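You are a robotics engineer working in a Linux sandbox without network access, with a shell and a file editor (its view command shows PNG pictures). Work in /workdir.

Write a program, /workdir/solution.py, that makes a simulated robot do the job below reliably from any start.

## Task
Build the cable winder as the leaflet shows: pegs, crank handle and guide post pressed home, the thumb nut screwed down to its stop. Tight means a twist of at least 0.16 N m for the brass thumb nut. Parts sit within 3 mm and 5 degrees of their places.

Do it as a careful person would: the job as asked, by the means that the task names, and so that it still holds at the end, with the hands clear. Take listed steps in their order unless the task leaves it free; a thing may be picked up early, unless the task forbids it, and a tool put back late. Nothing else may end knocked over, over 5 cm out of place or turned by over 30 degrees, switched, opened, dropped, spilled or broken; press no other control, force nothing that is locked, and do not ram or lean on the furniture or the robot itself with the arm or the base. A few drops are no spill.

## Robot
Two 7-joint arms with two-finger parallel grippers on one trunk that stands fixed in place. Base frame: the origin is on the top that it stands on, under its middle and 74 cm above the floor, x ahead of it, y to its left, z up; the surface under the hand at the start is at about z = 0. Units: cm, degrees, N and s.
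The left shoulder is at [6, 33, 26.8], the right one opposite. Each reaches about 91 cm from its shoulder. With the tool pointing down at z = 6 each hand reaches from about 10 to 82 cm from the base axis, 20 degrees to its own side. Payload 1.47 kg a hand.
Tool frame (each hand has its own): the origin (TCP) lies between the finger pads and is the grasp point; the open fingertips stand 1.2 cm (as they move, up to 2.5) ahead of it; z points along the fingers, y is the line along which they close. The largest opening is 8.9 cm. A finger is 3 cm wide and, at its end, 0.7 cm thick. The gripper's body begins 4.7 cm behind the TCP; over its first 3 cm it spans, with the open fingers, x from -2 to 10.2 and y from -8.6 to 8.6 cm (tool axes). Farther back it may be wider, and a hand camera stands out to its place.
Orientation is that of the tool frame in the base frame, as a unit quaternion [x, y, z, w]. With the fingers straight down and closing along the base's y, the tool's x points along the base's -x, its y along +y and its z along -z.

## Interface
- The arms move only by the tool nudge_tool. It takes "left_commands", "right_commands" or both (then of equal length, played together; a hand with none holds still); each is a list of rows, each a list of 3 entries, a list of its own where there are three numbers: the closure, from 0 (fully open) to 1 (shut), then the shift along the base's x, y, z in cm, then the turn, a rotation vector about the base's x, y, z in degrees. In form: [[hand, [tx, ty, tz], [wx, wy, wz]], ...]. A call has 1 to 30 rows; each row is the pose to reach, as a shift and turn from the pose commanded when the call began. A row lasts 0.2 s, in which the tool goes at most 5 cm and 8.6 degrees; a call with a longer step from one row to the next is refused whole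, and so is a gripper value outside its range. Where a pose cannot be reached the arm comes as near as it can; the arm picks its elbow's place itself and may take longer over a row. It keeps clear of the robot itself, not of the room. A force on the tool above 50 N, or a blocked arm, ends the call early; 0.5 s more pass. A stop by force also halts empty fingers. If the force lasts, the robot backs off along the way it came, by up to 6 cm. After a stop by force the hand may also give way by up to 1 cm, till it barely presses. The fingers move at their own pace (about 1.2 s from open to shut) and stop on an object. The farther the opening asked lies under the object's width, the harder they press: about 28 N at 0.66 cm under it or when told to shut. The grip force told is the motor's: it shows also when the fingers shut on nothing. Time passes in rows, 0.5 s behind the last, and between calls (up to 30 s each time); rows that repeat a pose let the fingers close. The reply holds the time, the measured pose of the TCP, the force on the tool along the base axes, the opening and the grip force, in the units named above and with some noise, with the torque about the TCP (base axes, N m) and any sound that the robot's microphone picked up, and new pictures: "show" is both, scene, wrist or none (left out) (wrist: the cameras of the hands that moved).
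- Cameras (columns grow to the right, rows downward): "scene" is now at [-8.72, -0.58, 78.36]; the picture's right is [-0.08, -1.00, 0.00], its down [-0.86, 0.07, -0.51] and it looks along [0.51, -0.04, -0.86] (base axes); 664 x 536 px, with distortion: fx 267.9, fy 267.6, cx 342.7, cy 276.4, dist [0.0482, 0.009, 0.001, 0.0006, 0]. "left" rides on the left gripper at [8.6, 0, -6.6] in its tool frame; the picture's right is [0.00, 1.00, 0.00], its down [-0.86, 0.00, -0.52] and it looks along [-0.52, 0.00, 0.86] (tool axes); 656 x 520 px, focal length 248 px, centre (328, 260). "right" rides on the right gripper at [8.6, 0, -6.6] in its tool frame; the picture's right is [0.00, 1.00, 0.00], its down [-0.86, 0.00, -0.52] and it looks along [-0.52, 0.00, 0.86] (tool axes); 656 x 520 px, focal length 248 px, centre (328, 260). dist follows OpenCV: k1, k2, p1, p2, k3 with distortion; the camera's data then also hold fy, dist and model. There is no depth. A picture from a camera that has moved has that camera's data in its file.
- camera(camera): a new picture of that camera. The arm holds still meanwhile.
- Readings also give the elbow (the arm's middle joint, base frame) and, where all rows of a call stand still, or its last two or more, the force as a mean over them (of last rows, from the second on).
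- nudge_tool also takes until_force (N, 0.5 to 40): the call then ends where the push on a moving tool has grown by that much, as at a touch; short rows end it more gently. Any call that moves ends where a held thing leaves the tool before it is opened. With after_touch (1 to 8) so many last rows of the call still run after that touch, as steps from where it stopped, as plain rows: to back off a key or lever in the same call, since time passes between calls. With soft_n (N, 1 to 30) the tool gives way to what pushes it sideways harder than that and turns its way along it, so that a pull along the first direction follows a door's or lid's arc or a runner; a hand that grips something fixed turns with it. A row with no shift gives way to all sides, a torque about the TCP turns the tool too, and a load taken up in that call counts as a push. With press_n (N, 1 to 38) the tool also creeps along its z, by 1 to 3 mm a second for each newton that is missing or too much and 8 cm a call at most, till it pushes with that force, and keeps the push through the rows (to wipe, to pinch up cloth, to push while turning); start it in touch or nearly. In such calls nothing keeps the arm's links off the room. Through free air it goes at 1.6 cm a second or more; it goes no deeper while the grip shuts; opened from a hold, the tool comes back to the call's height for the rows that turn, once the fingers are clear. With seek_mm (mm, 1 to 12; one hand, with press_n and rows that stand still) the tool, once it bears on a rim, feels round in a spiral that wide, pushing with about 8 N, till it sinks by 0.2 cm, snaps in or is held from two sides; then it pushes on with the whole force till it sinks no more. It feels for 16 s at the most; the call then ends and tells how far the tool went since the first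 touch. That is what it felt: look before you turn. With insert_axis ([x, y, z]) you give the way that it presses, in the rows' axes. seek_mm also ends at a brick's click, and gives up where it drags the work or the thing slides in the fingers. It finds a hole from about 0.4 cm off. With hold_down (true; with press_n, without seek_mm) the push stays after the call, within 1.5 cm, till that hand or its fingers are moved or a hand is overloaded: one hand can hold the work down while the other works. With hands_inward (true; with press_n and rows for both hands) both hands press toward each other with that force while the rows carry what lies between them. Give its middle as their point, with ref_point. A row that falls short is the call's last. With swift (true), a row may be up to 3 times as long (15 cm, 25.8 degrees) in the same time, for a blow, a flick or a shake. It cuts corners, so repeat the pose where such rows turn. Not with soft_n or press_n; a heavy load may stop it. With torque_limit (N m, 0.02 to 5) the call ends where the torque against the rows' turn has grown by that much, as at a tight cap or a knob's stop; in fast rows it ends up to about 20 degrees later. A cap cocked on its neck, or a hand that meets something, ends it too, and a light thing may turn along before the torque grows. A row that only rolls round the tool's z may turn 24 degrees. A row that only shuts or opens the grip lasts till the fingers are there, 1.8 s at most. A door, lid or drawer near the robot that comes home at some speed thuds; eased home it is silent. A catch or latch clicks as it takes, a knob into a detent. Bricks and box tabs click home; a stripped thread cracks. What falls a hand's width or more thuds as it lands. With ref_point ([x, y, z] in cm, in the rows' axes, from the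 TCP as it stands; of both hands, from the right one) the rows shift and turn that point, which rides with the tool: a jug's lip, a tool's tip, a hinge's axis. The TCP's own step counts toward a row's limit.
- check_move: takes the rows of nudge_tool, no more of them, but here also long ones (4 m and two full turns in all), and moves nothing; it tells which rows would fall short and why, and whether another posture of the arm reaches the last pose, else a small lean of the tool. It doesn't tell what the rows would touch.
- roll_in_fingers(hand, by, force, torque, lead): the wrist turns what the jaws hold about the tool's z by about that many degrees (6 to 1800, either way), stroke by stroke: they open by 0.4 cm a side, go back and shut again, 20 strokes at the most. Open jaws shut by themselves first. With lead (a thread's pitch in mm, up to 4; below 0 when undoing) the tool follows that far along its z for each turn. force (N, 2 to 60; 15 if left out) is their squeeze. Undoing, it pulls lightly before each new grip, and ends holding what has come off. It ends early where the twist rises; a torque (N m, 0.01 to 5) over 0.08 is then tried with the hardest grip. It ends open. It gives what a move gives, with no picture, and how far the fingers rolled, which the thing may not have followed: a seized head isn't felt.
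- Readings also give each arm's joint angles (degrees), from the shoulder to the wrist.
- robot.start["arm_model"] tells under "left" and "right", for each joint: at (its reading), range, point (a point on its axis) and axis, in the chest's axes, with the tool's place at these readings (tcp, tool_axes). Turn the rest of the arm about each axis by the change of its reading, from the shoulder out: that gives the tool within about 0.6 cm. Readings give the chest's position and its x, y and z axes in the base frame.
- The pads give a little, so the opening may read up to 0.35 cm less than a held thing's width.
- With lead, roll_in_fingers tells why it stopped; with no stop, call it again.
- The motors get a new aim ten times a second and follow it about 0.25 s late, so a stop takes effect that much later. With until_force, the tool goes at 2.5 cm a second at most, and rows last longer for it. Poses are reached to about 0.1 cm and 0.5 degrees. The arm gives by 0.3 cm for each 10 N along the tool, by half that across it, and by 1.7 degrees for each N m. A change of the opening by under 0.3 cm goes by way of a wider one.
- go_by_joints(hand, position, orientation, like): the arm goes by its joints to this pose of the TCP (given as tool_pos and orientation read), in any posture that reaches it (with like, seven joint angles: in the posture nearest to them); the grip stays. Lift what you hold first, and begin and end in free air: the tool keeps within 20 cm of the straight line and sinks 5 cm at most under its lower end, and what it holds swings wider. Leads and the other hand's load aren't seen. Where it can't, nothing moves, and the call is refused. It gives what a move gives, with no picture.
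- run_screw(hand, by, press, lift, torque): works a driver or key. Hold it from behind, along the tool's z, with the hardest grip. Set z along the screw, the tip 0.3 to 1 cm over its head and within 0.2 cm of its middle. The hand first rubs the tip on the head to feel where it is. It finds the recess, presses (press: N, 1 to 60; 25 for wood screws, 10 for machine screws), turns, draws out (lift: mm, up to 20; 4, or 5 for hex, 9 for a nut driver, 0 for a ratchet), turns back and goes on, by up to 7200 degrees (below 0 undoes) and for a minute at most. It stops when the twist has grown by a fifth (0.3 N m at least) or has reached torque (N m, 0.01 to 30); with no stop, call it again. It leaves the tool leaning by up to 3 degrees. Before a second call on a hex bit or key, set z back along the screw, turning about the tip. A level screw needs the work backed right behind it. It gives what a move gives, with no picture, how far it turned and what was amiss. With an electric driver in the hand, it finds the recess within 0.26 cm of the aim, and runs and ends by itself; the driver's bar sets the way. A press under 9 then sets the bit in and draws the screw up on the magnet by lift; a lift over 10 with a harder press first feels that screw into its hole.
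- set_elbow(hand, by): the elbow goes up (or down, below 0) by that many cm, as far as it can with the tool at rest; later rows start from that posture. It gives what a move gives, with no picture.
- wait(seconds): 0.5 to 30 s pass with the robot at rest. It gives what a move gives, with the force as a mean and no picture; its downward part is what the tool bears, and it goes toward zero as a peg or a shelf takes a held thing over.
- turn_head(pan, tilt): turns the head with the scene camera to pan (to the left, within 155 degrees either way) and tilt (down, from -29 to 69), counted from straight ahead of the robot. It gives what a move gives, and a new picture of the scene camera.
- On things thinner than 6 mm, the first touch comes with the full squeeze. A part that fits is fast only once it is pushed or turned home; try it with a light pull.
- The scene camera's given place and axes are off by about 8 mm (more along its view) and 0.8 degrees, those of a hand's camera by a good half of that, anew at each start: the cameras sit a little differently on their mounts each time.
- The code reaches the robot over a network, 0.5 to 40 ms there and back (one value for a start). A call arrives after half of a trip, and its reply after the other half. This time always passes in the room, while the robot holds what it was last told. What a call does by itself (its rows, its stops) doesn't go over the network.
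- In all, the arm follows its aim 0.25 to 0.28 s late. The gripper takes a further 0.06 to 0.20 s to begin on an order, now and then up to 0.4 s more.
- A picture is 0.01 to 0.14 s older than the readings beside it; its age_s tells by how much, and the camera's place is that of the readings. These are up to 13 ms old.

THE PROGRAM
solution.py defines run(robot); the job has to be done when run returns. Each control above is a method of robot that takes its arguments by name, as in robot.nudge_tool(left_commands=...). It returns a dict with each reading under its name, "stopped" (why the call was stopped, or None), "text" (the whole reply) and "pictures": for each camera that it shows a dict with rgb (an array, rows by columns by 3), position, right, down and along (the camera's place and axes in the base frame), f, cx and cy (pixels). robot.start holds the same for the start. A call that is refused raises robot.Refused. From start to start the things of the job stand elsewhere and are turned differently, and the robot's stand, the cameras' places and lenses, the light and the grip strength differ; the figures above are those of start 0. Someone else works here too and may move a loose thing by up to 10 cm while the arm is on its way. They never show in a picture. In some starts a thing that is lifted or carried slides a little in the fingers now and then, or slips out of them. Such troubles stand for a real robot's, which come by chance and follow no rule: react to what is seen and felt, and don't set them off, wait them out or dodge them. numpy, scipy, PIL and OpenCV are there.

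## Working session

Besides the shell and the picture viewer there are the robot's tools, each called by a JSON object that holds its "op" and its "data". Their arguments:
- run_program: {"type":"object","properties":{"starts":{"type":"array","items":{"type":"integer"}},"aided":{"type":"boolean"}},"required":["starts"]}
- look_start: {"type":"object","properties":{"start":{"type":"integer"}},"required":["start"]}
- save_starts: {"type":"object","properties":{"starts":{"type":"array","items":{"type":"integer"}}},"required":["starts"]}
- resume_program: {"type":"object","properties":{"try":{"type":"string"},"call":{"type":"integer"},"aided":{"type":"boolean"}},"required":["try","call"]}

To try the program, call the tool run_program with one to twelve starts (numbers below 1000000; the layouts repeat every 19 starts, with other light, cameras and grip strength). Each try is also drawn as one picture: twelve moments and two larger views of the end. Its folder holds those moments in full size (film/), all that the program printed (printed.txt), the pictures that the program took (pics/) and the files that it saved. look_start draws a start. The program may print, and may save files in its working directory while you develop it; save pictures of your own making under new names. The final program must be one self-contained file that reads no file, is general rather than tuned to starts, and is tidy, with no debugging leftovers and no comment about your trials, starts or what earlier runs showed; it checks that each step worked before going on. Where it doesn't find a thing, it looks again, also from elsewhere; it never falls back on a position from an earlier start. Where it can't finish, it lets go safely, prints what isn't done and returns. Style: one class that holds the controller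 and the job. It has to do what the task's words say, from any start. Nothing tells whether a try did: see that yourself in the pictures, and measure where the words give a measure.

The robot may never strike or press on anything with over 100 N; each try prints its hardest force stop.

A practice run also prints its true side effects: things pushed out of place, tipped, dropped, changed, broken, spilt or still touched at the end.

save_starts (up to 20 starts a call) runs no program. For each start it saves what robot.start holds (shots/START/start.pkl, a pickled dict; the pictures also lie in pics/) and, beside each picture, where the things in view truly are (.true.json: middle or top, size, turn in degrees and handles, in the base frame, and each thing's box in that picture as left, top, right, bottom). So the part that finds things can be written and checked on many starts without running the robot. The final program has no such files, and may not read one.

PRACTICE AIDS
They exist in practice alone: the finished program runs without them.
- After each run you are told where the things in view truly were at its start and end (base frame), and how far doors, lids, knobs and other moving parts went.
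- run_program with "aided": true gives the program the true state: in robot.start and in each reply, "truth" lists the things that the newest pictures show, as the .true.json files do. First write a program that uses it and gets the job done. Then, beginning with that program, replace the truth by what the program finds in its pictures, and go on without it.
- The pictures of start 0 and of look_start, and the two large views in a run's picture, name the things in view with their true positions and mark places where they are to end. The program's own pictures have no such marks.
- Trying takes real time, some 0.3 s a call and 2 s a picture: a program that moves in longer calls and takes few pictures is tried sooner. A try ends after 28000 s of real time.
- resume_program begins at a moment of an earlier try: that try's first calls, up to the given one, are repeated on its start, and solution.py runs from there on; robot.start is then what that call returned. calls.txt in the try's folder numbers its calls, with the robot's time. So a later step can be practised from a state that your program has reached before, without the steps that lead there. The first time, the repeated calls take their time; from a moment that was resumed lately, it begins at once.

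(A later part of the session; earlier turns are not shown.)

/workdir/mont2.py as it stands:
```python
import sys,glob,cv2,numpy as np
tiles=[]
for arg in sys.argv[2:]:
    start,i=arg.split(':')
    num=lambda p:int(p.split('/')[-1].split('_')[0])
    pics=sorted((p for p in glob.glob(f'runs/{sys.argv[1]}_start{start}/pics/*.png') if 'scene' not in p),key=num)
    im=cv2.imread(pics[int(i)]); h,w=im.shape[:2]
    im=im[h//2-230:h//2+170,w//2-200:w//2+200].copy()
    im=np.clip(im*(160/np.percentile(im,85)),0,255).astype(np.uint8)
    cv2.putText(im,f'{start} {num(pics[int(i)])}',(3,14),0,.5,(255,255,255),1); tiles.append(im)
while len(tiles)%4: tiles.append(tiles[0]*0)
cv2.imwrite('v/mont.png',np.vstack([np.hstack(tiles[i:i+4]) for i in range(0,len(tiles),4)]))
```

```bash
cd /workdir && cat src/p4_job.py
```

```text
from p3_plan import *


# ---------------------------------------------------------------------------- the controller and the job

# Two rounds of looks for each hand: x, distance from the foot toward its own side, the camera's swing and its tilt.
STATIONS = [[(24, 10, -130, 25), (38, 0, -50, 15), (40, 18, 20, 20), (28, 26, 110, 10)],
            [(30, 3, 130, 20), (44, 14, -110, 15), (32, 30, -60, 28), (24, 14, 30, 25)]]
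POSTURE = [0, -30, 0, 130, 0, 75, 0]  # an arm's usual joint angles, with the elbow up
SPINS = range(0, 360, 15)
# Offsets (x, y, turn) from the measured place, for one try after another at an insertion.
SEARCH = [(0, 0, 0), (0, 0, 0), (.12, 0, 2), (-.12, 0, -2), (0, .12, 4), (0, -.12, -4)]
NUT_TORQUE = .22
TRIES = 12  # for each part


class CableWinder:
    """Drives the robot and builds the winder.  Any trouble raises RuntimeError, and leads to a fresh survey."""

    def __init__(self, robot):
        self.robot, self.reply = robot, dict(robot.start)
        self.closure = {hand: 0. for hand in SIDE}
        self.parked = set()
        self.correction = {hand: np.zeros(6) for hand in SIDE}
        self.lost = True               # whether the winder has to be sought with the head's camera
        self.drawn = False             # whether the foot has been drawn out
        self.started = False           # whether any part has been gripped yet
        self.tight = False             # whether the nut's twist has been felt; no picture shows that
        self.foot = self.spool = None  # the foot, and the pose of what turns on its axle
        self.done = []                 # the seats that are filled
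        self.loose = []                # the block and the parts on the table
        self.clutter = np.zeros(AREA.shape[:2])
        self.hand = self.hold = None   # the hand that holds a part, and that part's pose in its tool frame
        self.grasp = None              # that pose when the part was gripped, or when it last slid
        self.doubted = set()           # the kinds of things whose places were doubted in this step
        self.tried = []                # the lines of sight of the ways that were taken in this step

    # ------------------------------------------------------------------------ moving

    def pose(self, hand):
        return tool_reading(self.reply, hand)

    def wound(self, hand):
        """How far the last joint has turned a downward tool to the left."""
        return SIDE[hand] * self.reply[hand + "_joint angles"][6]

    def rows(self, hand, poses):
        start, start_rot = self.pose(hand)
        rows, twist = [], np.zeros(3)
        for pos, rot in poses:
            short = turn_between(start_rot, rot)
            twist = short + 360 * unit(short) * round((twist - short) @ unit(short) / 360)
            rows.append([self.closure[hand], (pos - start).tolist(), twist.tolist()])
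        return {hand + "_commands": rows}

    def nudge(self, hand, poses, **options):
        """One call of rows.  Returns False if it ended at the touch that was asked for."""
        self.reply = self.robot.nudge_tool(**self.rows(hand, poses), **options)
        stopped = self.reply["stopped"]
        if stopped and "as much as was asked" not in stopped:
            raise RuntimeError(f"the {hand} hand was {stopped}")
        return not stopped

    def move(self, hand, poses, pace=4., **options):
        """Go through some poses, at a pace in cm for each row.  Returns False if a touch ended the move."""
        steps = subdivide([self.pose(hand), *poses], pace, 6.5)
        for first in range(0, len(steps), 20):
            part = steps[first:first + 20]
            if not self.nudge(hand, part, **options):
                return False
            pos, rot = self.pose(hand)
            if np.linalg.norm(pos - part[-1][0]) > 1 or np.linalg.norm(turn_between(rot, part[-1][1])) > 5:
                raise RuntimeError(f"the {hand} hand fell short")
        return True

    def lower(self, hand, pose, heights):
        """Come down toward a pose in stages, taking out some sideways error at each.  Returns False at a touch."""
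        for height in heights:
            pos, rot = self.pose(hand)
            aim = pose[0] + height * UP
            aim[:2] -= .45 * (aim - pos)[:2] * (np.linalg.norm((aim - pos)[:2]) < .25)
            if not self.move(hand, [(aim, pose[1] if height > .6 else rot)], 1.5, until_force=6):
                return False
        return True

    def held_by(self, hand):
        return self.hold if hand == self.hand else None

    def lift(self, hand):
        """Rise clear of the table's things, or as far as the arm can."""
        self.nudge(hand, subdivide([self.pose(hand), aloft(self.pose(hand), self.held_by(hand))], 1.5, 6.5))

    def way(self, hand, pose, hold=None):
        """The poses that lead a lifted hand round to the place above a pose."""
        start, end = aloft(self.pose(hand), self.held_by(hand)), aloft(pose, hold or self.held_by(hand))
        return [staged(start), *arc(hand, staged(start), staged(end), self.wound(hand)), end]

    def can_follow(self, hand, poses):
        return "every row is in reach" in self.robot.check_move(**self.rows(hand, poses))["text"]

    def can_reach(self, hand, pose, hold=None):
        """Whether a hand gets to a pose, and far enough above it for a part that it will hold there."""
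        self.make_room(hand)
        poses = self.way(hand, pose, hold)
        return self.can_follow(hand, [*poses, raised(poses[-1], 1), pose])

    def travel(self, hand, pose):
        self.make_room(hand)
        self.parked.discard(hand)
        self.move(hand, self.way(hand, pose), 3. if self.hand == hand else 4.)
        if self.reply[hand + "_elbow"][2] < 35:
            self.reply = self.robot.set_elbow(hand=hand, by=30)

    def straighten(self, hand):
        """Bring an arm that has wound itself up back into its usual posture, high above the table."""
        pos, rot = self.pose(hand)
        self.nudge(hand, subdivide([(pos, rot), raised((pos, rot), max(0, 38 - pos[2]))], 1.5, 6.5))
        if self.pose(hand)[0][2] < CLEAR + 10:
            raise RuntimeError(f"the {hand} hand can't rise")
        self.reply = self.robot.go_by_joints(hand=hand, position=[32, 33 * SIDE[hand], 38], like=POSTURE,
                                             orientation=Rotation.from_matrix(attitude(0)).as_quat().tolist())

    def park(self, hand):
        if hand not in self.parked:
            pose = np.array([30, 56 * SIDE[hand], 30]), attitude(44 * SIDE[hand])
            if not self.can_follow(hand, self.way(hand, pose)):
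                self.straighten(hand)
            self.move(hand, self.way(hand, pose))
            self.parked.add(hand)

    def make_room(self, hand):
        self.park(other_hand(hand))

    def set_opening(self, hand, opening, wait=True):
        """Ask for an opening: at once, or along with the next move."""
        self.closure[hand] = float(np.clip(1 - opening / 8.9, 0, 1))
        if wait:
            self.nudge(hand, [self.pose(hand)] * 3)

    # ------------------------------------------------------------------------ looking

    def look(self, hand):
        self.nudge(hand, [self.pose(hand)], show="wrist")
        return mounted(make_view(self.reply, hand), self.correction[hand])

    def past_held(self, view):
        """A view in which nothing is sought behind the part that its own hand holds."""
        if view.hand != self.hand:
            return view
        points = surface(self.hold)
        return Record(**{**vars(view), "boxes": np.concatenate([view.boxes, [[points.min(0), points.max(0)]]])})

    def seated(self, seat, frames=None):
        """A part at its seat; the post's is on the foot and all others are on the spool."""
        frame = (frames or (self.foot, self.spool))[seat.kind != "post"]
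        return body(seat.kind, frame.pos + frame.rot @ [seat.x, seat.y, seat.z], frame.rot)

    def winder(self, frames=None):
        return [frames[0] if frames else self.foot] + [self.seated(seat, frames) for seat in self.done]

    def in_hand(self):
        return [carried(self.hold, self.pose(self.hand))] if self.hand else []

    def fit_winder(self, views, frames, play=.3, reaches=(5, 3, 2, 1.5)):
        """The foot's and the spool's poses that suit the pictures near given ones, and the share of edges found."""
        def moved(x):
            foot = shifted(frames[0], np.insert(x[:3], 2, 0))
            return foot, body("spool", foot.pos + [x[3], x[4], 0], turn(x[5] * UP) @ frames[1].rot)

        result = fit(lambda x: list(product(views, self.winder(moved(x)))), [play, play, 2, .05, .05, 4], reaches,
                     lambda x: self.winder(moved(x)) + self.in_hand())
        shares, counts = (values[::len(self.done) + 1] for values in (result.shares, result.counts))
        return Record(frames=moved(result.x), share=result.share, foot_share=shares @ counts / max(counts.sum(), 1))

    def track_winder(self, view):
        result = self.fit_winder([view], (self.foot, self.spool), reaches=(8, 5, 3, 2, 1.5))
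        if result.share < .5:
            raise RuntimeError("the winder isn't where it was")
        self.foot, self.spool = result.frames

    def find_winder(self, views):
        """Find the winder where it was, or else anywhere on the table.  Returns whether it is found."""
        def best(guesses):
            return best_fit(self.fit_winder(views, frames, .5, (6, 4, 2, 1.5)) for frames in guesses)

        result = best([(self.foot, self.spool)])
        discs = [seat for seat in self.done if seat.kind in DISCS]
        rough = rough_flat(views, "foot", discs[-1:]) if result.share < .65 else None
        if rough:
            foot = best([(foot, foot) for foot in (rough, turned(rough, 180 * UP))]).frames[0]
            angles = range(0, [1, 90, 360][len(discs)], 15)
            result = best_fit([result, best([(foot, shifted(foot, [0, 0, 0, angle])) for angle in angles])])
        self.foot, self.spool = result.frames
        return max(result.share, result.foot_share) > .55

    def over_seat(self, views, seat, height):
        """The part that the pictures show at a seat, near some height, with the share of its edges found."""
        part = shifted(self.seated(seat), [0, 0, height - seat.z, 0])
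        others = [self.seated(other) for other in self.done if other != seat] + [self.foot] + self.in_hand()
        result = fit(lambda x: list(product(views, [shifted(part, x)])), [.04, .04, .3, 1], (4, 3, 2, 1.5),
                     lambda x: others)
        return Record(**vars(shifted(part, result.x)), share=result.share)

    def is_seated(self, views, seat):
        part = self.over_seat(views, seat, seat.z)
        return part.share > .55 and abs(part.pos[2] - seat.z) < .3

    def track_hold(self, view, spread=(.02, .1, .3, .5, 1.5, 3)):
        """Measure how the held part sits between the fingers; it may have slid down, or even tipped."""
        def attempt(depth, tip):
            start = slid(self.grasp, down, np.array([0, 0, depth, 0, tip, 0]))
            result = fit(lambda x: [(view, carried(slid(start, down, x), pose))], spread, (6, 4, 2, 1.5),
                         lambda x: self.winder())
            return np.average([result.share, .6], weights=[result.counts[0], 15]), slid(start, down, result.x)

        self.check_grip()
        pose = self.pose(self.hand)
        down = -pose[1][2]
        share, self.hold = attempt(0, 0)
        for doubt, tips in ((.65, [0]), (.42, [-20, -10, 10, 20])):
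            if share < doubt:
                attempts = [attempt(depth, tip) for depth, tip in product((-.5, 0, .5, 1, 1.5), tips)]
                better, hold = max(attempts, key=lambda result: result[0])
                if better > max(share + .15, .5):
                    share, self.hold, self.grasp = better, hold, hold
        if share < .3:
            raise RuntimeError(f"the {self.hold.kind} isn't seen between the fingers")

    def is_holding(self):
        width, force = self.reply[self.hand + "_grip_width"], self.reply[self.hand + "_grip_force"]
        return width > self.hold.width - .55 and force > 5

    def check_grip(self):
        if not self.is_holding():
            raise RuntimeError(f"the {self.hold.kind} isn't in the fingers")

    # ------------------------------------------------------------------------ surveying

    def spot_foot(self):
        """Find the foot roughly with the head's camera, moving the arms and the head if need be."""
        foot = None if self.foot else rough_flat([prepared(make_view(self.robot.start, "scene"))], "foot")
        for pan in (0, -40, 40):
            if foot is None:
                for hand in SIDE:
                    self.park(hand)
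                self.reply = self.robot.turn_head(pan=pan, tilt=60)
                foot = rough_flat([prepared(make_view(self.reply, "scene"))], "foot")
        if foot is None:
            raise RuntimeError("the winder's foot isn't seen")
        self.foot = self.spool = foot

    def look_round(self, stations):
        """Pictures of the table from both hands."""
        views = []
        for hand in sorted(SIDE, key=lambda hand: hand in self.parked):
            if hand != self.hand:
                self.set_opening(hand, .6, wait=False)
            for x, away, swing, tilt in stations:
                pos = np.array([x, SIDE[hand] * max(SIDE[hand] * self.foot.pos[1] + away, -10), 23])
                pose = pos, attitude(bearing(pos - SHOULDER[hand]) + SIDE[hand] * swing, tilt)
                if self.can_reach(hand, pose):
                    self.travel(hand, pose)
                    views.append(self.past_held(self.look(hand)))
        return [prepared(view) for view in views]

    def calibrate(self, views):
        """Learn how the hand cameras sit on their mounts, from the foot, the block and the discs on the table.

        Where a camera's pictures are matched badly, the fit begins anew from another guess.
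        Returns whether it can be trusted: it has to match several pictures of each camera.
        """
        flats = [flat for flat in (rough_flat(views, kind) for kind in FACE) if flat]
        if len(flats) < 2:
            return False
        start, best, chance = self.correction, 0, np.random.default_rng(0)
        for _ in range(15):
            result = fit_mounts(views, flats, start)
            worse = min(SIDE, key=result.shares.get)
            if result.shares[worse] > best:
                self.correction, best = result.corrections, result.shares[worse]
            if best > .78:
                break
            start = {**self.correction, worse: chance.normal(0, MOUNT_SPREAD)}
        return best > .7 and all(sum(view.hand == hand for view in views) > 2 for hand in SIDE)

    def next_seats(self):
        """The empty seats of the leaflet's next step."""
        empty = [seat for seat in SEATS if seat not in self.done]
        return [seat for seat in empty if seat.kind == empty[0].kind]
< truncated lines 290-428 >
...- RADIUS[kind], 5) - .12 * np.linalg.norm(AREA - [32, self.foot.pos[1] / 3, 0], axis=-1)
        while merit.max() > -3:
            spot = AREA[np.unravel_index(merit.argmax(), merit.shape)]
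            merit[np.linalg.norm(AREA - spot, axis=-1) < 6] = -9
            plans = []
            for place in (resting(self.hold, spot, yaw) for yaw in SPINS):
                holds = [self.hold, holds_for(place)[0]] if is_lying(place) else [self.hold]
                plans += product(*[postures(hold, place, [0], 1.8, *obstacles) for hold in holds])
            for plan in sorted(plans, key=lambda plan: sum(way.cost for way in plan)):
                if all(way.hand == hand and way.cost < 3 for way in plan) and all(map(self.is_reachable, plan)):
                    return plan[0]
        raise RuntimeError(f"there is no free spot for the {kind}")

    # ------------------------------------------------------------------------ taking up and setting down

    def track_part(self, view, part, close=False):
        """A loose part as a picture shows it; from close by, it may turn out to be the other way round."""
        others = [thing for thing in self.winder() + self.loose if thing is not part]
        found = refined([view], part, others, reaches=(7, 4, 2, 1.5))
        if close:
            found = either_way([view], found, others, bias=.03)
        if found.share < .3:
            raise RuntimeError(f"the {part.kind} isn't where it was")
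        part.pos, part.rot = found.pos, found.rot

    def check_neighbours(self, view, part):
        """Raise if something that could have come near a part has left its place."""
        known = self.winder() + self.loose
        for thing in [self.foot] + self.loose:
            if thing is not part and np.linalg.norm(thing.pos - part.pos) < 22 and thing.kind not in self.doubted:
                found = refined([self.past_held(view)], thing, [other for other in known if other is not thing])
                if found.count > 40 and found.share < .35:
                    self.doubted.add(thing.kind)
                    raise RuntimeError(f"the {thing.kind} isn't where it was")

    def grip(self, hand, hold, part):
        """Close the fingers on a part that rests between them, and measure how it sits."""
        self.set_opening(hand, hold.width - .85)
        pos, rot = self.pose(hand)
        self.hand, self.started = hand, True
        axes = hold.rot if part.kind in SMALL else rot.T @ part.rot
        middle = (centre(part) - pos) @ rot * [1, 0, 1]
        self.hold = Record(**{**vars(hold), "pos": middle - axes[:, 2] * LENGTH[part.kind] / 2, "rot": axes})
        self.check_grip()
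        self.loose = [thing for thing in self.loose if thing is not part]
        self.hold.width, self.grasp = self.reply[hand + "_grip_width"], self.hold
        self.track_hold(self.look(hand), (.1, .15, .015, .5, 1, 2))
        self.grasp = self.hold

    def let_go(self, margin):
        hand, width = self.hand, self.hold.width
        self.hand = self.hold = None
        self.set_opening(hand, width + margin)

    def come_down(self, way, heights):
        if not self.lower(way.hand, tool_pose(way.hold, way.place, way.spin), heights):
            raise RuntimeError(f"the {way.hand} hand touched something on its way down")

    def pick(self, way):
        """Grip a part where it is, unless the close look shows that it lies the other way round."""
        hand, hold, part = way.hand, way.hold, way.place
        direction = part.rot[:, 2].copy()
        self.tried.append(sight_line(way))
        self.set_opening(hand, way.opening, wait=False)
        self.travel(hand, way.pose)
        view = self.look(hand)
        self.track_part(view, part)
        self.check_neighbours(view, part)
        above = surface(part)[:, 2].max() + 1.3 + fingertip(hold.width) - way.pose[0][2]
        self.come_down(way, [above])
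        self.track_part(self.look(hand), part, close=True)
        if part.rot[:, 2] @ direction < 0:
            return self.lift(hand)
        self.come_down(way, [above - .5, .7, 0])
        self.grip(hand, hold, part)

    def set_down(self):
        """Put the held part on the table, to be gripped anew."""
        hand, way = self.hand, self.choose_rest()
        self.travel(hand, way.pose)
        view = self.look(hand)
        self.track_hold(view)
        self.check_neighbours(view, way.place)
        way.hold = self.hold
        lowest = min(0, clearances(tool_pose(self.hold, way.place), self.hold.width).min())
        self.come_down(way, [2 - lowest, .7 - lowest])
        self.land(1.2)
        self.loose.append(way.place)

    def land(self, depth):
        """Lower the held part till it touches, let go of it and lift the hand."""
        hand = self.hand
        self.move(hand, [raised(self.pose(hand), -depth)], depth / 12, until_force=2)
        self.let_go(1.8)
        self.lift(hand)

    def draw_out(self, base):
        """Draw the foot by its axle a little away from an arm's base, which leaves no room at the post's hole."""
        taken = around(self.loose, 1) | (self.clutter > 0)
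        away = DRAW * unit((self.goal(SEATS[-1]).pos - base) * [1, 1, 0])
        shift = min((turn(angle * UP) @ away for angle in (0, -25, 25, -50, 50)),
                    key=lambda shift: np.sum(taken & footprint(shifted(self.foot, [*shift, 0]))))
        obstacles = self.obstacles(but=self.foot)
        way = self.cheapest([way for tilt in TILTS
                             for way in postures(standing_hold("foot", 5.5, tilt), self.foot, SPINS, 1.8, *obstacles)])
        if way is None:
            raise RuntimeError("the axle is out of reach")
        self.set_opening(way.hand, way.opening, wait=False)
        self.travel(way.hand, way.pose)
        self.track_winder(self.look(way.hand))
        way.place = self.foot
        self.come_down(way, [7.5, .7, 0])
        self.set_opening(way.hand, 0)
        self.drawn, (pos, rot) = True, self.pose(way.hand)
        self.move(way.hand, [(pos + shift, rot)], .3)
        self.set_opening(way.hand, way.opening)
        self.foot = self.spool = shifted(self.foot, [*(self.pose(way.hand)[0] - pos)[:2], 0, 0])
        self.lift(way.hand)
        self.survey()

    # ------------------------------------------------------------------------ mounting

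    def depth(self, seat):
        """How far the held part has gone onto the axle or into its hole."""
        return seat.entry - self.in_hand()[0].pos[2]

    def has_entered(self, seat):
        aside = (self.in_hand()[0].pos - self.goal(seat).pos)[:2]
        return np.linalg.norm(aside) < .3 and .3 < self.depth(seat) < seat.entry - seat.z + .3

    def sink(self, seat, depth, pace, force):
        """Lower the held part to a depth.  Returns False if it met a force on the way."""
        return depth <= self.depth(seat) or self.move(
            self.hand, [raised(self.pose(self.hand), self.depth(seat) - depth)], pace, until_force=force)

    def press(self, rows, **options):
        still = self.rows(self.hand, [self.pose(self.hand)] * rows)
        self.reply = self.robot.nudge_tool(**still, insert_axis=[0, 0, -1], **options)
        self.check_grip()

    def press_home(self, seat):
        """Press a pin into its hole.  Returns whether it snapped in."""
        self.sink(seat, 1.4, .12, 5)
        for force in (13, 20):
            snapped = "snap" in str(self.reply.get("heard"))
            self.press(8, press_n=force)
            if snapped or "snap" in str(self.reply.get("heard")):
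                return True
            if self.depth(seat) < .3:
                return False
        return self.depth(seat) > seat.entry - seat.z - .15

    def slide_on(self, seat):
        """Let a part down the axle, feeling round where it catches.  Returns whether it came far enough."""
        full = seat.entry - self.goal(seat).pos[2]
        stages = [(min(full, 1.7), .15), (full - 1.3, .5), (full + .3 * (seat.kind != "ring"), .15)]
        for tries_left in (2, 1, 0):
            all(self.sink(seat, depth, pace, 4) for depth, pace in stages)
            if self.depth(seat) > full - (.8 if seat.kind == "ring" else .25):
                return True
            if tries_left:
                self.press(2, press_n=4, seek_mm=3)
        return False

    def tighten(self):
        """Screw the nut down until the twist shows that it has met its stop."""
        hand, width = self.hand, self.hold.width
        pos, rot = self.pose(hand)
        height = min(RELEASE["nut"], self.in_hand()[0].pos[2]) + GRIP_HEIGHTS["nut"][0] + fingertip(width)
        centred = np.append(self.foot.pos[:2], height), attitude(heading_of(rot))
        self.hand = self.hold = None
        if np.linalg.norm(centred[0] - pos) > .25 or rot[2, 2] > -.999:
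            self.set_opening(hand, width + 1)
            self.move(hand, [centred])
        before = self.wound(hand)
        for _ in range(4):
            self.reply = self.robot.roll_in_fingers(hand=hand, by=1080, force=15, torque=NUT_TORQUE, lead=1.25)
            self.closure[hand] = 1 - self.reply[hand + "_grip_width"] / 8.9
            if self.reply["stopped"]:
                break
        self.tight = "rose to the torque" in str(self.reply["stopped"])
        angles = np.linspace(self.wound(hand) - before, 0, 4)[1:]
        self.move(hand, [(centred[0], turn(angle * UP) @ centred[1]) for angle in angles])
        if not self.tight:
            raise RuntimeError("the nut didn't come tight")

    def insert(self, seat):
        return self.press_home(seat) if seat.kind in PINS else self.slide_on(seat)

    def turn_crank(self):
        """With the handle still in the fingers, set the discs square to the foot as the leaflet shows them."""
        def spool_yaw():
            return bearing(self.in_hand()[0].pos - self.foot.pos) + 45

        for _ in range(3):
            pos, rot = self.pose(self.hand)
            angle = wrap(bearing(self.foot.rot[:, 0]) - spool_yaw(), 90)
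            back = turn(np.clip(angle, -10, 10) * UP)
            if abs(angle) > 1.5:
                self.move(self.hand, [(self.foot.pos + back @ (pos - self.foot.pos), back @ rot)], .2, until_force=6)
        self.spool.rot = turn(spool_yaw() * UP)

    def complete(self, seat):
        """Leave an inserted part as it has to be, and look whether it sits there."""
        hand = self.hand
        if seat.kind in DISCS:
            yaw, home = bearing(self.in_hand()[0].rot[:, 0]), bearing(self.foot.rot[:, 0])
            if seat.kind == "blue":
                yaw = home + wrap(yaw - home, 90)
            self.spool = body("spool", self.foot.pos, turn(yaw * UP))
        if seat.kind == "handle":
            self.turn_crank()
        if seat.kind == "nut":
            self.tighten()
        else:
            self.let_go(1)
        self.lift(hand)
        view = self.look(hand)
        self.done.append(seat)
        result = self.fit_winder([view], (self.foot, self.spool), reaches=(8, 5, 3, 2, 1.5))
        self.foot, self.spool = result.frames
        if result.share < .5 or not self.is_seated([view], seat):
            raise RuntimeError(f"the {self.done.pop().kind} isn't seen at its seat")
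        print(f"The {seat.kind} is mounted.")

    def mount(self, way):
        hand, seat = self.hand, way.seat

        def aim(offset=(0, 0, 0)):
            goal = shifted(self.goal(seat, seat.entry), np.insert(offset, 2, 0))
            return tool_pose(self.hold, goal, way.spin)

        def align():
            view = self.look(hand)
            self.track_hold(view)
            self.track_winder(view)

        self.tried.append(sight_line(way))
        self.travel(hand, way.pose)
        align()
        for offset in SEARCH:
            self.lower(hand, aim(), [1.6, 1])
            align()
            if self.lower(hand, aim(offset), [.7, .45, .3, .18]) and self.insert(seat):
                return self.complete(seat)
            self.move(hand, [raised(self.pose(hand), max(self.depth(seat), -.5) + 1.6)], .5)
        self.lift(hand)
        self.set_down()
        raise RuntimeError(f"the {seat.kind} didn't go in")

    # ------------------------------------------------------------------------ the job

    def step(self):
        """Bring the next part to its seat, or at least nearer to it."""
        seats = self.next_seats()
        for base in SHOULDER.values():
            cramped = np.linalg.norm((self.goal(SEATS[-1]).pos - base)[:2]) < CRAMPED
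            if cramped and not (self.drawn or self.hand) and len(self.done) < 2:
                self.draw_out(base)
        if not self.hand:
            self.pick(self.choose_pick(seats) or self.choose_rescue(seats[0].kind))
        if self.hand:
            for seat in filter(self.has_entered, seats):
                if self.insert(seat):
                    return self.complete(seat)
            self.lift(self.hand)
            way = self.choose_mounting(seats)
            if way:
                self.mount(way)
            else:
                self.set_down()

    def recover(self):
        """Notice if the held part is gone, and lift the hands clear."""
        if self.hand and not self.is_holding():
            self.hand = self.hold = None
        for hand in SIDE:
            if hand not in self.parked:
                if hand != self.hand:
                    free = self.reply[hand + "_grip_width"] + (1 if self.reply[hand + "_grip_force"] > 5 else 0)
                    self.set_opening(hand, max(free, 8.9 * (1 - self.closure[hand])))
                self.lift(hand)

    def build(self):
        surveyed, tries = False, 0
        while len(self.done) < len(SEATS) and tries < TRIES:
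            count = len(self.done)
            try:
                if not surveyed:
                    self.recover()
                    self.survey()
                    surveyed = True
                if len(self.done) < len(SEATS):
                    self.step()
            except (RuntimeError, self.robot.Refused) as trouble:
                print(f"Trouble: {trouble}.")
                surveyed = False
            tries += 1
            if len(self.done) > count:
                tries, self.doubted, self.tried = 0, set(), []

    def finish(self):
        """Put down what is still held, take the hands away, and tell what is left undone."""
        for action in (self.recover, lambda: self.hand and self.set_down(), lambda: self.hand and self.land(CLEAR + 1),
                       lambda: self.park("left"), lambda: self.park("right")):
            try:
                action()
            except (RuntimeError, self.robot.Refused) as trouble:
                print(f"Trouble: {trouble}.")
        undone = [seat.kind for seat in SEATS if seat not in self.done]
        print("Not done: " + ", ".join(undone) if undone else "The cable winder is built.")


def run(robot):
    job = CableWinder(robot)
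    job.build()
    job.finish()
```

```bash
cd /workdir && sed -n 270,360p runs/040_start404/calls.txt | tr '\n' ';'; echo; ls runs/040_start404/pics | grep png | tr '\n' ' '; cat runs/040_start404/printed.txt; sed -n 285,430p src/p4_job.py
```

```text
270 525.1 s nudge_tool;271 526.2 s nudge_tool;272 526.9 s nudge_tool;273 527.7 s nudge_tool;274 528.4 s nudge_tool;275 529.7 s nudge_tool;276 540.3 s nudge_tool;277 541.5 s nudge_tool;278 543.0 s nudge_tool;279 544.4 s nudge_tool;280 545.1 s nudge_tool;281 546.8 s check_move;282 546.8 s check_move;283 551.9 s nudge_tool;284 552.8 s nudge_tool;285 553.6 s nudge_tool;286 559.2 s nudge_tool;287 560.0 s nudge_tool;288 560.8 s nudge_tool;289 561.9 s nudge_tool;290 562.7 s nudge_tool;291 564.5 s nudge_tool;292 565.2 s nudge_tool;293 567.8 s nudge_tool;294 568.1 s check_move;295 570.6 s nudge_tool;296 571.3 s nudge_tool;297 572.7 s nudge_tool;298 573.5 s nudge_tool;299 574.2 s nudge_tool;300 575.3 s nudge_tool;301 576.1 s nudge_tool;302 576.8 s nudge_tool;303 577.5 s nudge_tool;304 579.2 s nudge_tool;305 582.7 s nudge_tool;306 583.9 s nudge_tool;307 638.3 s roll_in_fingers;308 639.9 s nudge_tool;309 641.6 s nudge_tool;310 643.0 s nudge_tool;311 643.1 s check_move;312 646.2 s nudge_tool;313 647.0 s nudge_tool;314 647.0 s check_move;315 647.1 s check_move;316 647.1 s check_move;317 647.1 s check_move;318 649.9 s nudge_tool;319 653.8 s go_by_joints;320 656.5 s nudge_tool;321 656.5 s check_move;322 661.1 s nudge_tool;323 665.6 s nudge_tool;324 667.1 s nudge_tool;325 668.0 s nudge_tool;326 668.0 s check_move;327 672.2 s nudge_tool;328 672.9 s nudge_tool;329 672.9 s check_move;330 676.3 s nudge_tool;331 677.0 s nudge_tool;332 677.1 s check_move;333 680.8 s nudge_tool;334 681.6 s nudge_tool;335 685.3 s check_move;336 690.6 s nudge_tool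;337 692.1 s nudge_tool;338 692.2 s check_move;339 692.2 s check_move;340 695.9 s nudge_tool;341 696.7 s nudge_tool;342 698.1 s nudge_tool;343 698.9 s nudge_tool;344 699.7 s nudge_tool;345 700.8 s nudge_tool;346 701.6 s nudge_tool;347 703.9 s nudge_tool;348 704.6 s nudge_tool;349 705.5 s nudge_tool;350 769.6 s roll_in_fingers;351 805.7 s roll_in_fingers;352 810.2 s nudge_tool;353 811.8 s nudge_tool;354 812.9 s nudge_tool;355 813.7 s nudge_tool;356 816.0 s check_move;357 816.0 s check_move;358 819.6 s nudge_tool;359 820.3 s nudge_tool;360 824.3 s nudge_tool;
000_left.png 000_right.png 000_scene.png 015_right.png 018_right.png 022_right.png 026_right.png 036_left.png 039_left.png 043_left.png 047_left.png 055_right.png 069_right.png 072_right.png 076_right.png 079_right.png 089_left.png 092_left.png 096_left.png 099_left.png 107_right.png 110_right.png 115_right.png 120_right.png 123_right.png 136_right.png 141_right.png 144_right.png 149_right.png 153_right.png 157_right.png 170_right.png 174_right.png 177_right.png 182_right.png 186_right.png 190_right.png 199_right.png 204_right.png 206_right.png 211_right.png 216_right.png 219_right.png 228_right.png 234_right.png 236_right.png 241_right.png 246_right.png 249_right.png 258_right.png 263_right.png 265_right.png 270_right.png 274_right.png 277_right.png 287_right.png 291_right.png 293_right.png 299_right.png 303_right.png 306_right.png 317_right.png 322_right.png 324_right.png 329_right.png 333_right.png 337_right.png 352_right.png 364_left.png 368_left.png 371_left.png 374_left.png 381_right.png 383_right.png 388_right.png 397_right.png 401_right.png 403_right.png 408_right.png 412_right.png 415_right.png 426_right.png 430_right.png 432_right.png 437_right.png 441_right.png 444_right.png 453_right.png The ring is mounted.
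The blue is mounted.
The peg is mounted.
The peg is mounted.
The peg is mounted.
The peg is mounted.
The yellow is mounted.
Trouble: the right hand was stopped in row 4 (right hand): the arm was blocked (arm near the robot's body); the commanded pose is now the measured one.
The nut is mounted.
The handle is mounted.
The post is mounted.
The cable winder is built.

    def next_seats(self):
        """The empty seats of the leaflet's next step."""
        empty = [seat for seat in SEATS if seat not in self.done]
        return [seat for seat in empty if seat.kind == empty[0].kind]

    def missing(self):
        """The kinds of the parts that are neither mounted, held nor known to be on the table."""
        kinds = [seat.kind for seat in SEATS if seat not in self.done]
        for thing in self.loose + self.in_hand():
            if thing.kind in kinds:
                kinds.remove(thing.kind)
        return kinds

    def take_stock(self, views):
        """Bring the winder, the loose parts and the clutter up to date with some pictures."""
        self.done += [seat for seat in self.next_seats()
                      if not self.hand and (self.tight or seat.kind != "nut") and self.is_seated(views, seat)]
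        gone = self.missing() if self.started else []
        earlier, self.loose = [thing for thing in self.loose if thing.kind in SMALL], []
        for kind in ["block"] + [kind for kind in DISCS if kind in self.missing()]:
            self.loose += find_flat(views, kind, self.winder())
        for seat in self.next_seats():
            if seat.kind in gone and seat.kind in self.missing():
                heights = np.arange(seat.z, seat.entry + .4, .4)
                part = best_fit(self.over_seat(views, seat, height) for height in heights)
                self.loose += [part] * bool(part.share > .65)
        self.loose += find_small(views, self.missing(), self.winder() + self.loose, earlier)
        self.clutter = clutter_heights(views, self.winder() + self.loose)

    def survey(self):
        """Find the winder and all parts; what the first round of looks misses is sought from other places."""
        if self.lost:
            self.spot_foot()
        views = []
        for stations in STATIONS:
            views += self.look_round(stations)
            trusted = bool(self.done) or self.calibrate(views)
            views = [mounted(view, self.correction[view.hand]) for view in views]
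            self.lost = not self.find_winder(views)
            if not self.lost:
                self.take_stock(views)
                if trusted and not self.missing():
                    return
        if self.lost:
            raise RuntimeError("the winder isn't seen")

    # ------------------------------------------------------------------------ planning

    def obstacles(self, but=None):
        """Points of the known things, and points on top of the unknown ones."""
        solid = [surface(thing) for thing in self.winder() + self.loose if thing is not but]
        guessed = (AREA + self.clutter[..., None] * UP)[::2, ::2][self.clutter[::2, ::2] > 0]
        return np.concatenate(solid + [robot_points(self.reply["head pan, tilt"][0])]), guessed

    def goal(self, seat, height=None):
        """A part over its seat, by default at the height where the hand is done with it."""
        goal = self.seated(seat)
        if seat.kind not in PINS:
            goal.pos[:2] = self.foot.pos[:2]
        goal.pos[2] = RELEASE.get(seat.kind, seat.z) if height is None else height
        return goal

    def repeats(self, way):
        """How often a way like this one has been taken in vain."""
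        return sum(np.linalg.norm(sight_line(way) - line) < 5 for line in self.tried)

    def mountings(self, hold, seats, spins=SPINS):
        """The ways to bring a held part to one of some seats."""
        if hold.spare or not can_stand(hold) or (hold.kind == "nut" and hold.rot[2, 2] > -.99):
            return []
        ways, obstacles = [], self.obstacles()
        for seat in seats:
            for way in postures(hold, self.goal(seat), spins, 1, *obstacles):
                entering = self.goal(seat, seat.entry + 1)
                pos, rot = tool_pose(hold, entering, way.spin)
                unseen = hidden(entering.pos + np.outer([0, .5, 1, 2], UP), pos + rot @ CAMERA, self.winder())
                way.seat, way.cost = seat, way.cost + 3 * unseen.sum() + self.repeats(way)
                ways.append(way)
        return ways

    def is_reachable(self, way):
        if way.reachable is None:
            way.reachable = self.can_reach(way.hand, way.pose, way.hold)
        return way.reachable

    def cheapest(self, ways):
        """The cheapest of some ways that is in reach, or None."""
        return next(filter(self.is_reachable, sorted(ways, key=lambda way: way.cost)[:50]), None)

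    def picks(self, part, holds, margin):
        """The ways to take up a part by some holds."""
        obstacles, spins = self.obstacles(but=part), SPINS if is_upright(part) or is_upright(flipped(part)) else [0]
        ways = [way for hold in holds for way in postures(hold, part, spins, margin, *obstacles)]
        for way in ways:
            way.cost += way.hold.cost + 4 * is_obstructed(way, obstacles[0])
            way.cost += 2 * self.repeats(way) + .5 * (way.hand in self.parked)
        return ways

    def choose_pick(self, seats):
        """The best way to take up a part for some seats by a usual hold, if possible with no second grip; or None."""
        picks, mountings = [], {}
        for part in self.loose:
            for number, hold in enumerate(holds_for(part) if part.kind == seats[0].kind else []):
                key = is_lying(part), number
                if key not in mountings:
                    mountings[key] = self.mountings(hold, seats)
                picks += [(pick, mountings[key]) for pick in self.picks(part, [hold], 1.8)]
        regrip = 10 + min((put.cost for puts in mountings.values() for put in puts), default=0)
        plans = [(pick.cost + regrip + 8 * (not can_stand(pick.hold)), pick, pick) for pick, _ in picks]
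        plans += [(pick.cost + put.cost + turning_cost(pick, put), pick, put)
                  for pick, puts in picks for put in puts if put.hand == pick.hand]
        for cost, pick, put in sorted(plans, key=lambda plan: plan[0]):
            ruled_out = cost == np.inf or False in (pick.reachable, put.reachable)
            if not ruled_out and self.is_reachable(pick) and self.is_reachable(put):
                return pick
        return None

    def choose_rescue(self, kind):
        """A way to take up a part that lies awkwardly, or else a small part that hems it in."""
        wanted = [part for part in self.loose if part.kind == kind]
        near = [thing for thing in self.loose if thing.kind != kind
                and any(np.linalg.norm(centre(thing) - centre(part)) < 9 for part in wanted)]
        for parts in (wanted, near):
            way = self.cheapest([way for part in parts if part.kind in SMALL
                                 for way in self.picks(part, spare_holds(part), .6)])
            if way:
                return way
        raise RuntimeError(f"no {kind} is found within reach")

    def choose_mounting(self, seats):
        """The best way to bring the held part to one of some seats, or None."""
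        kind, swing = self.hold.kind, polar(self.hand, self.pose(self.hand))[3]
        spins = SPINS[::6] if kind in DISCS else SPINS
        ways = [way for way in self.mountings(self.hold, seats, spins) if way.hand == self.hand]
        for way in ways:
            way.cost += 2 * (kind == "yellow" and way.spin != 0) + abs(polar(way.hand, way.pose)[3] - swing) / 200
        return self.cheapest(ways)

    def choose_rest(self):
        """A way to put the held part on a free spot: upright, or else lying ready for the slanting grip."""
        kind, hand, obstacles = self.hold.kind, self.hand, self.obstacles()
        room = CELL * distance_transform_edt(~(around(self.winder() + self.loose, 0) | (self.clutter > 0)))
        merit = np.minimum(room - RADIUS[kind], 5) - .12 * np.linalg.norm(AREA - [32, self.foot.pos[1] / 3, 0], axis=-1)
        while merit.max() > -3:
            spot = AREA[np.unravel_index(merit.argmax(), merit.shape)]
```

View /workdir/runs/040_start404/film.png

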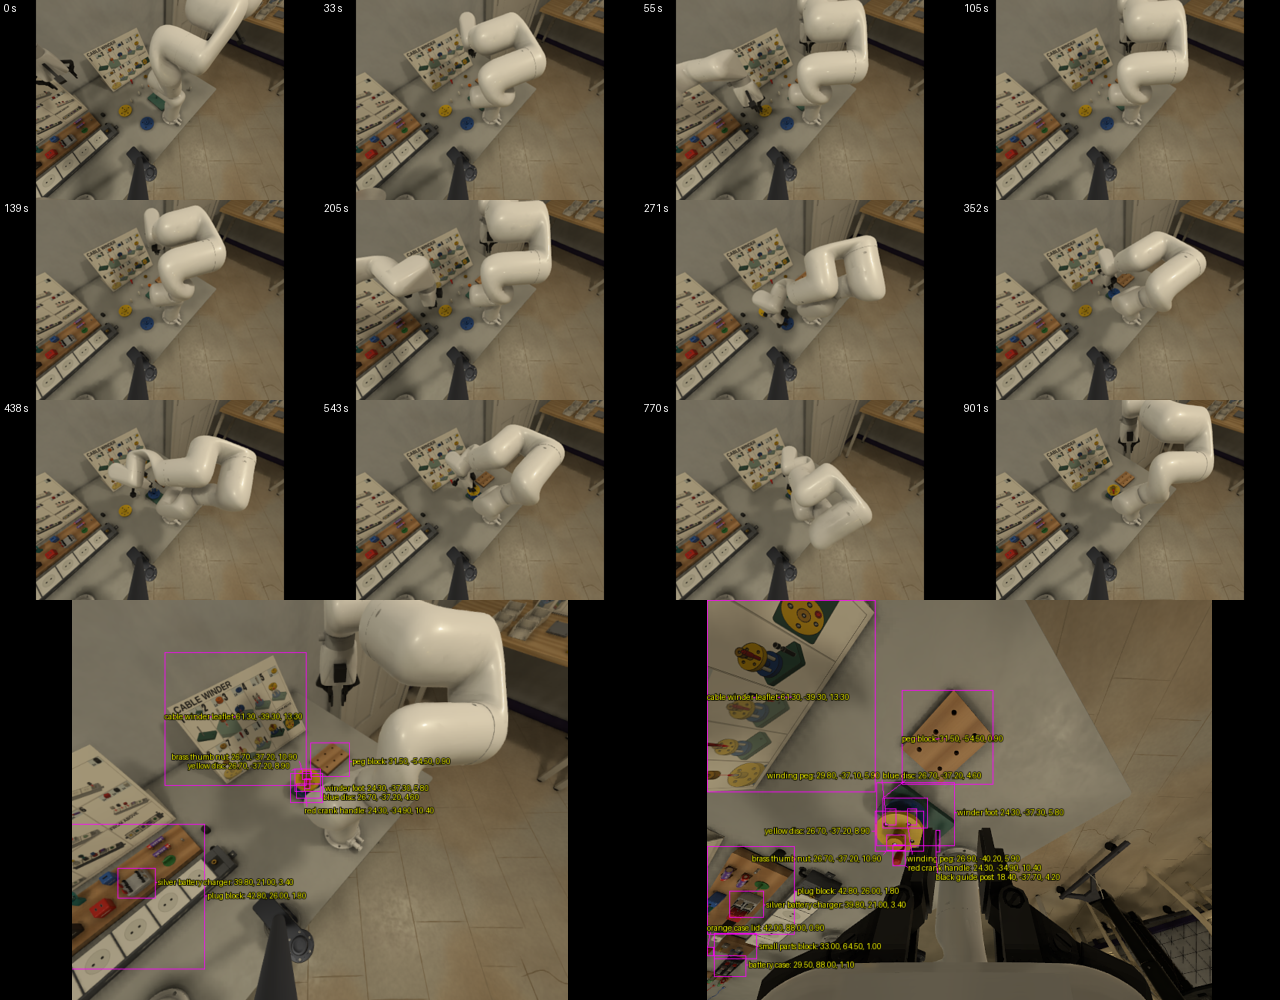

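```bash
cd /workdir && cat > solution.py <<'EOF'
def run(robot):
    print({k: v for k, v in robot.start.items() if k.startswith("right_")})
    r = robot.roll_in_fingers(hand="right", by=1080, force=15, torque=.22, lead=1.25)
    print(r["stopped"]); print(r["text"])
EOF
python3 mont2.py 040 400:-19 401:-19 402:-19 403:-41 404:-30 405:-19 406:-19 407:-19 408:-19 409:-19 410:-19 411:-19; for s in 400 401 403 404; do ls runs/040_start$s/pics | grep png | tail -45 | tr '\n' ' '; echo; done
```

```text
195_right.png 201_right.png 205_right.png 208_right.png 218_right.png 222_right.png 225_right.png 230_right.png 235_right.png 239_right.png 248_right.png 256_left.png 258_left.png 263_left.png 267_left.png 271_left.png 282_left.png 288_right.png 290_right.png 296_right.png 300_right.png 303_right.png 317_right.png 322_right.png 324_right.png 329_right.png 333_right.png 336_right.png 346_right.png 350_right.png 352_right.png 357_right.png 361_right.png 364_right.png 369_right.png 372_right.png 375_right.png 378_right.png 384_left.png 387_left.png 390_left.png 394_left.png 401_right.png 404_right.png 413_right.png 
217_left.png 225_right.png 227_right.png 233_right.png 237_right.png 240_right.png 250_right.png 257_left.png 260_left.png 265_left.png 269_left.png 272_left.png 282_left.png 286_left.png 288_left.png 294_left.png 298_left.png 301_left.png 312_left.png 316_left.png 318_left.png 323_left.png 327_left.png 331_left.png 344_left.png 352_right.png 354_right.png 359_right.png 363_right.png 366_right.png 376_right.png 380_right.png 382_right.png 387_right.png 391_right.png 394_right.png 404_right.png 409_right.png 412_right.png 415_right.png 418_right.png 424_left.png 428_left.png 431_left.png 434_left.png 
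250_right.png 253_right.png 264_right.png 272_left.png 275_left.png 280_left.png 287_left.png 291_left.png 294_left.png 297_left.png 305_right.png 308_right.png 311_right.png 314_right.png 321_left.png 323_left.png 328_left.png 339_left.png 347_left.png 352_left.png 356_left.png 359_left.png 362_left.png 368_right.png 371_right.png 375_right.png 378_right.png 382_right.png 384_right.png 389_right.png 394_right.png 397_right.png 411_right.png 420_left.png 422_left.png 427_left.png 431_left.png 434_left.png 444_left.png 450_right.png 452_right.png 457_right.png 461_right.png 464_right.png 474_right.png 
228_right.png 234_right.png 236_right.png 241_right.png 246_right.png 249_right.png 258_right.png 263_right.png 265_right.png 270_right.png 274_right.png 277_right.png 287_right.png 291_right.png 293_right.png 299_right.png 303_right.png 306_right.png 317_right.png 322_right.png 324_right.png 329_right.png 333_right.png 337_right.png 352_right.png 364_left.png 368_left.png 371_left.png 374_left.png 381_right.png 383_right.png 388_right.png 397_right.png 401_right.png 403_right.png 408_right.png 412_right.png 415_right.png 426_right.png 430_right.png 432_right.png 437_right.png 441_right.png 444_right.png 453_right.png 
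```

{"op": "resume_program", "data": {"try": "040_start404", "call": 306}}

```text
start 404: the program ran to its end; ended at 636 s after 1 calls; force stops 0; side effects: none; picture: runs/041_start404/film.png
truly, at the start (base frame, cm): winder foot middle [21.0, -36.2, 5.8], turned 180.0 degrees; orange bearing ring middle [36.6, -41.6, 0.6], turned -46.0 degrees; blue disc middle [14.5, -17.8, 1.6], turned -147.0 degrees; yellow disc middle [33.0, -13.9, 1.3], turned -179.0 degrees; winding peg middle [35.0, -21.6, 2.7], turned 160.0 degrees; winding peg middle [39.1, -36.1, 2.7], turned -45.0 degrees; winding peg middle [9.7, -59.7, 2.7], turned -35.0 degrees; winding peg middle [35.8, -29.9, 2.7], turned 9.0 degrees; brass thumb nut middle [45.7, -45.7, 0.7], turned 129.0 degrees; red crank handle middle [48.2, -33.3, 2.7], turned 176.0 degrees; black guide post middle [18.4, -44.8, 3.6], turned -148.0 degrees; purple cell middle [47.7, 11.5, 3.5], turned 90.0 degrees; ceramic fuse middle [42.8, 5.5, 2.0], turned 90.0 degrees; black fuse cap middle [41.5, -1.5, 1.3], turned 90.0 degrees; purple cell middle [43.9, 11.5, 3.5], turned -90.0 degrees; green blanking plug middle [39.8, 12.0, 2.4], turned 90.0 degrees
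truly, at the end (base frame, cm): winder foot middle [24.3, -37.2, 5.8], turned -176.0 degrees; orange bearing ring middle [26.7, -37.1, 2.4], turned -50.0 degrees; blue disc middle [26.7, -37.1, 4.6], turned -178.0 degrees; yellow disc middle [26.7, -37.0, 8.9], turned -178.0 degrees; winding peg middle [29.7, -36.9, 5.9], turned 131.0 degrees; winding peg middle [26.8, -40.1, 5.9], turned -62.0 degrees; winding peg middle [26.6, -34.1, 5.9], turned 44.0 degrees; winding peg middle [23.7, -37.2, 5.9], turned -22.0 degrees; brass thumb nut middle [26.7, -37.1, 11.6], turned 124.0 degrees; red crank handle middle [48.2, -33.3, 2.7], turned 176.0 degrees; black guide post middle [18.4, -44.8, 3.6], turned -148.0 degrees; peg block middle [31.5, -54.5, 0.9], turned -90.0 degrees; cable winder leaflet middle [61.3, -39.3, 13.3], turned -93.0 degrees; black fuse cap middle [41.5, -1.5, 1.3], turned 90.0 degrees; plug block middle [42.8, 26.0, 1.8], turned -90.0 degrees; silver battery charger middle [39.8, 21.0, 3.4], turned 90.0 degrees
{'right_tool_pos': [26.69, -37.14, 13.78], 'right_orientation': [0.801, -0.598, -0.013, -0.009], 'right_wrist_force': [0.0, 0.3, 0.0], 'right_wrist_torque': [-0.07, 0.01, -0.01], 'right_grip_width': 2.98, 'right_grip_force': 23.0, 'right_joint angles': [-22.4, -51.7, 10.7, 171.4, 11.2, 61.5, 52.1], 'right_elbow': [-11.9, -24.54, 48.98]}
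the twist at the wrist rose to the torque asked for
clock: 636.1
left_tool_pos: [29.9, 55.99, 29.98]
left_orientation: [0.927, 0.375, -0.002, 0.001]
left_wrist_force: [0.6, -0.3, 0.0]
left_mean force: [0.13, -0.04, -0.03]
left_wrist_torque: [-0.01, 0.04, 0.0]
left_grip_width: 0.52
left_grip_force: 0.1
left_joint angles: [65.9, -89.8, -42.9, 123.8, -58.7, 127.5, 64.7]
left_elbow: [-2.46, 61.23, 30.92]
right_tool_pos: [26.68, -37.13, 13.26]
right_orientation: [0.174, 0.985, 0.018, 0.0]
right_wrist_force: [-0.4, -0.4, 0.3]
right_mean force: [0.19, -0.04, 0.1]
right_wrist_torque: [-0.01, 0.0, -0.04]
right_grip_width: 4.5
right_grip_force: 0.1
right_joint angles: [-89.7, -109.6, 58.3, 164.7, 65.1, 118.9, 125.4]
right_elbow: [10.38, -4.5, 19.47]
chest position: [0.01, -0.02, 26.79]
chest axes: [[1.0, 0.0, 0.0], [0.0, 1.0, 0.0], [0.0, 0.0, 1.0]]
head pan, tilt: [-47.1, 61.0]
fingers rolled: 329.0
strokes: 6
stopped: the twist at the wrist rose to the torque asked for
```

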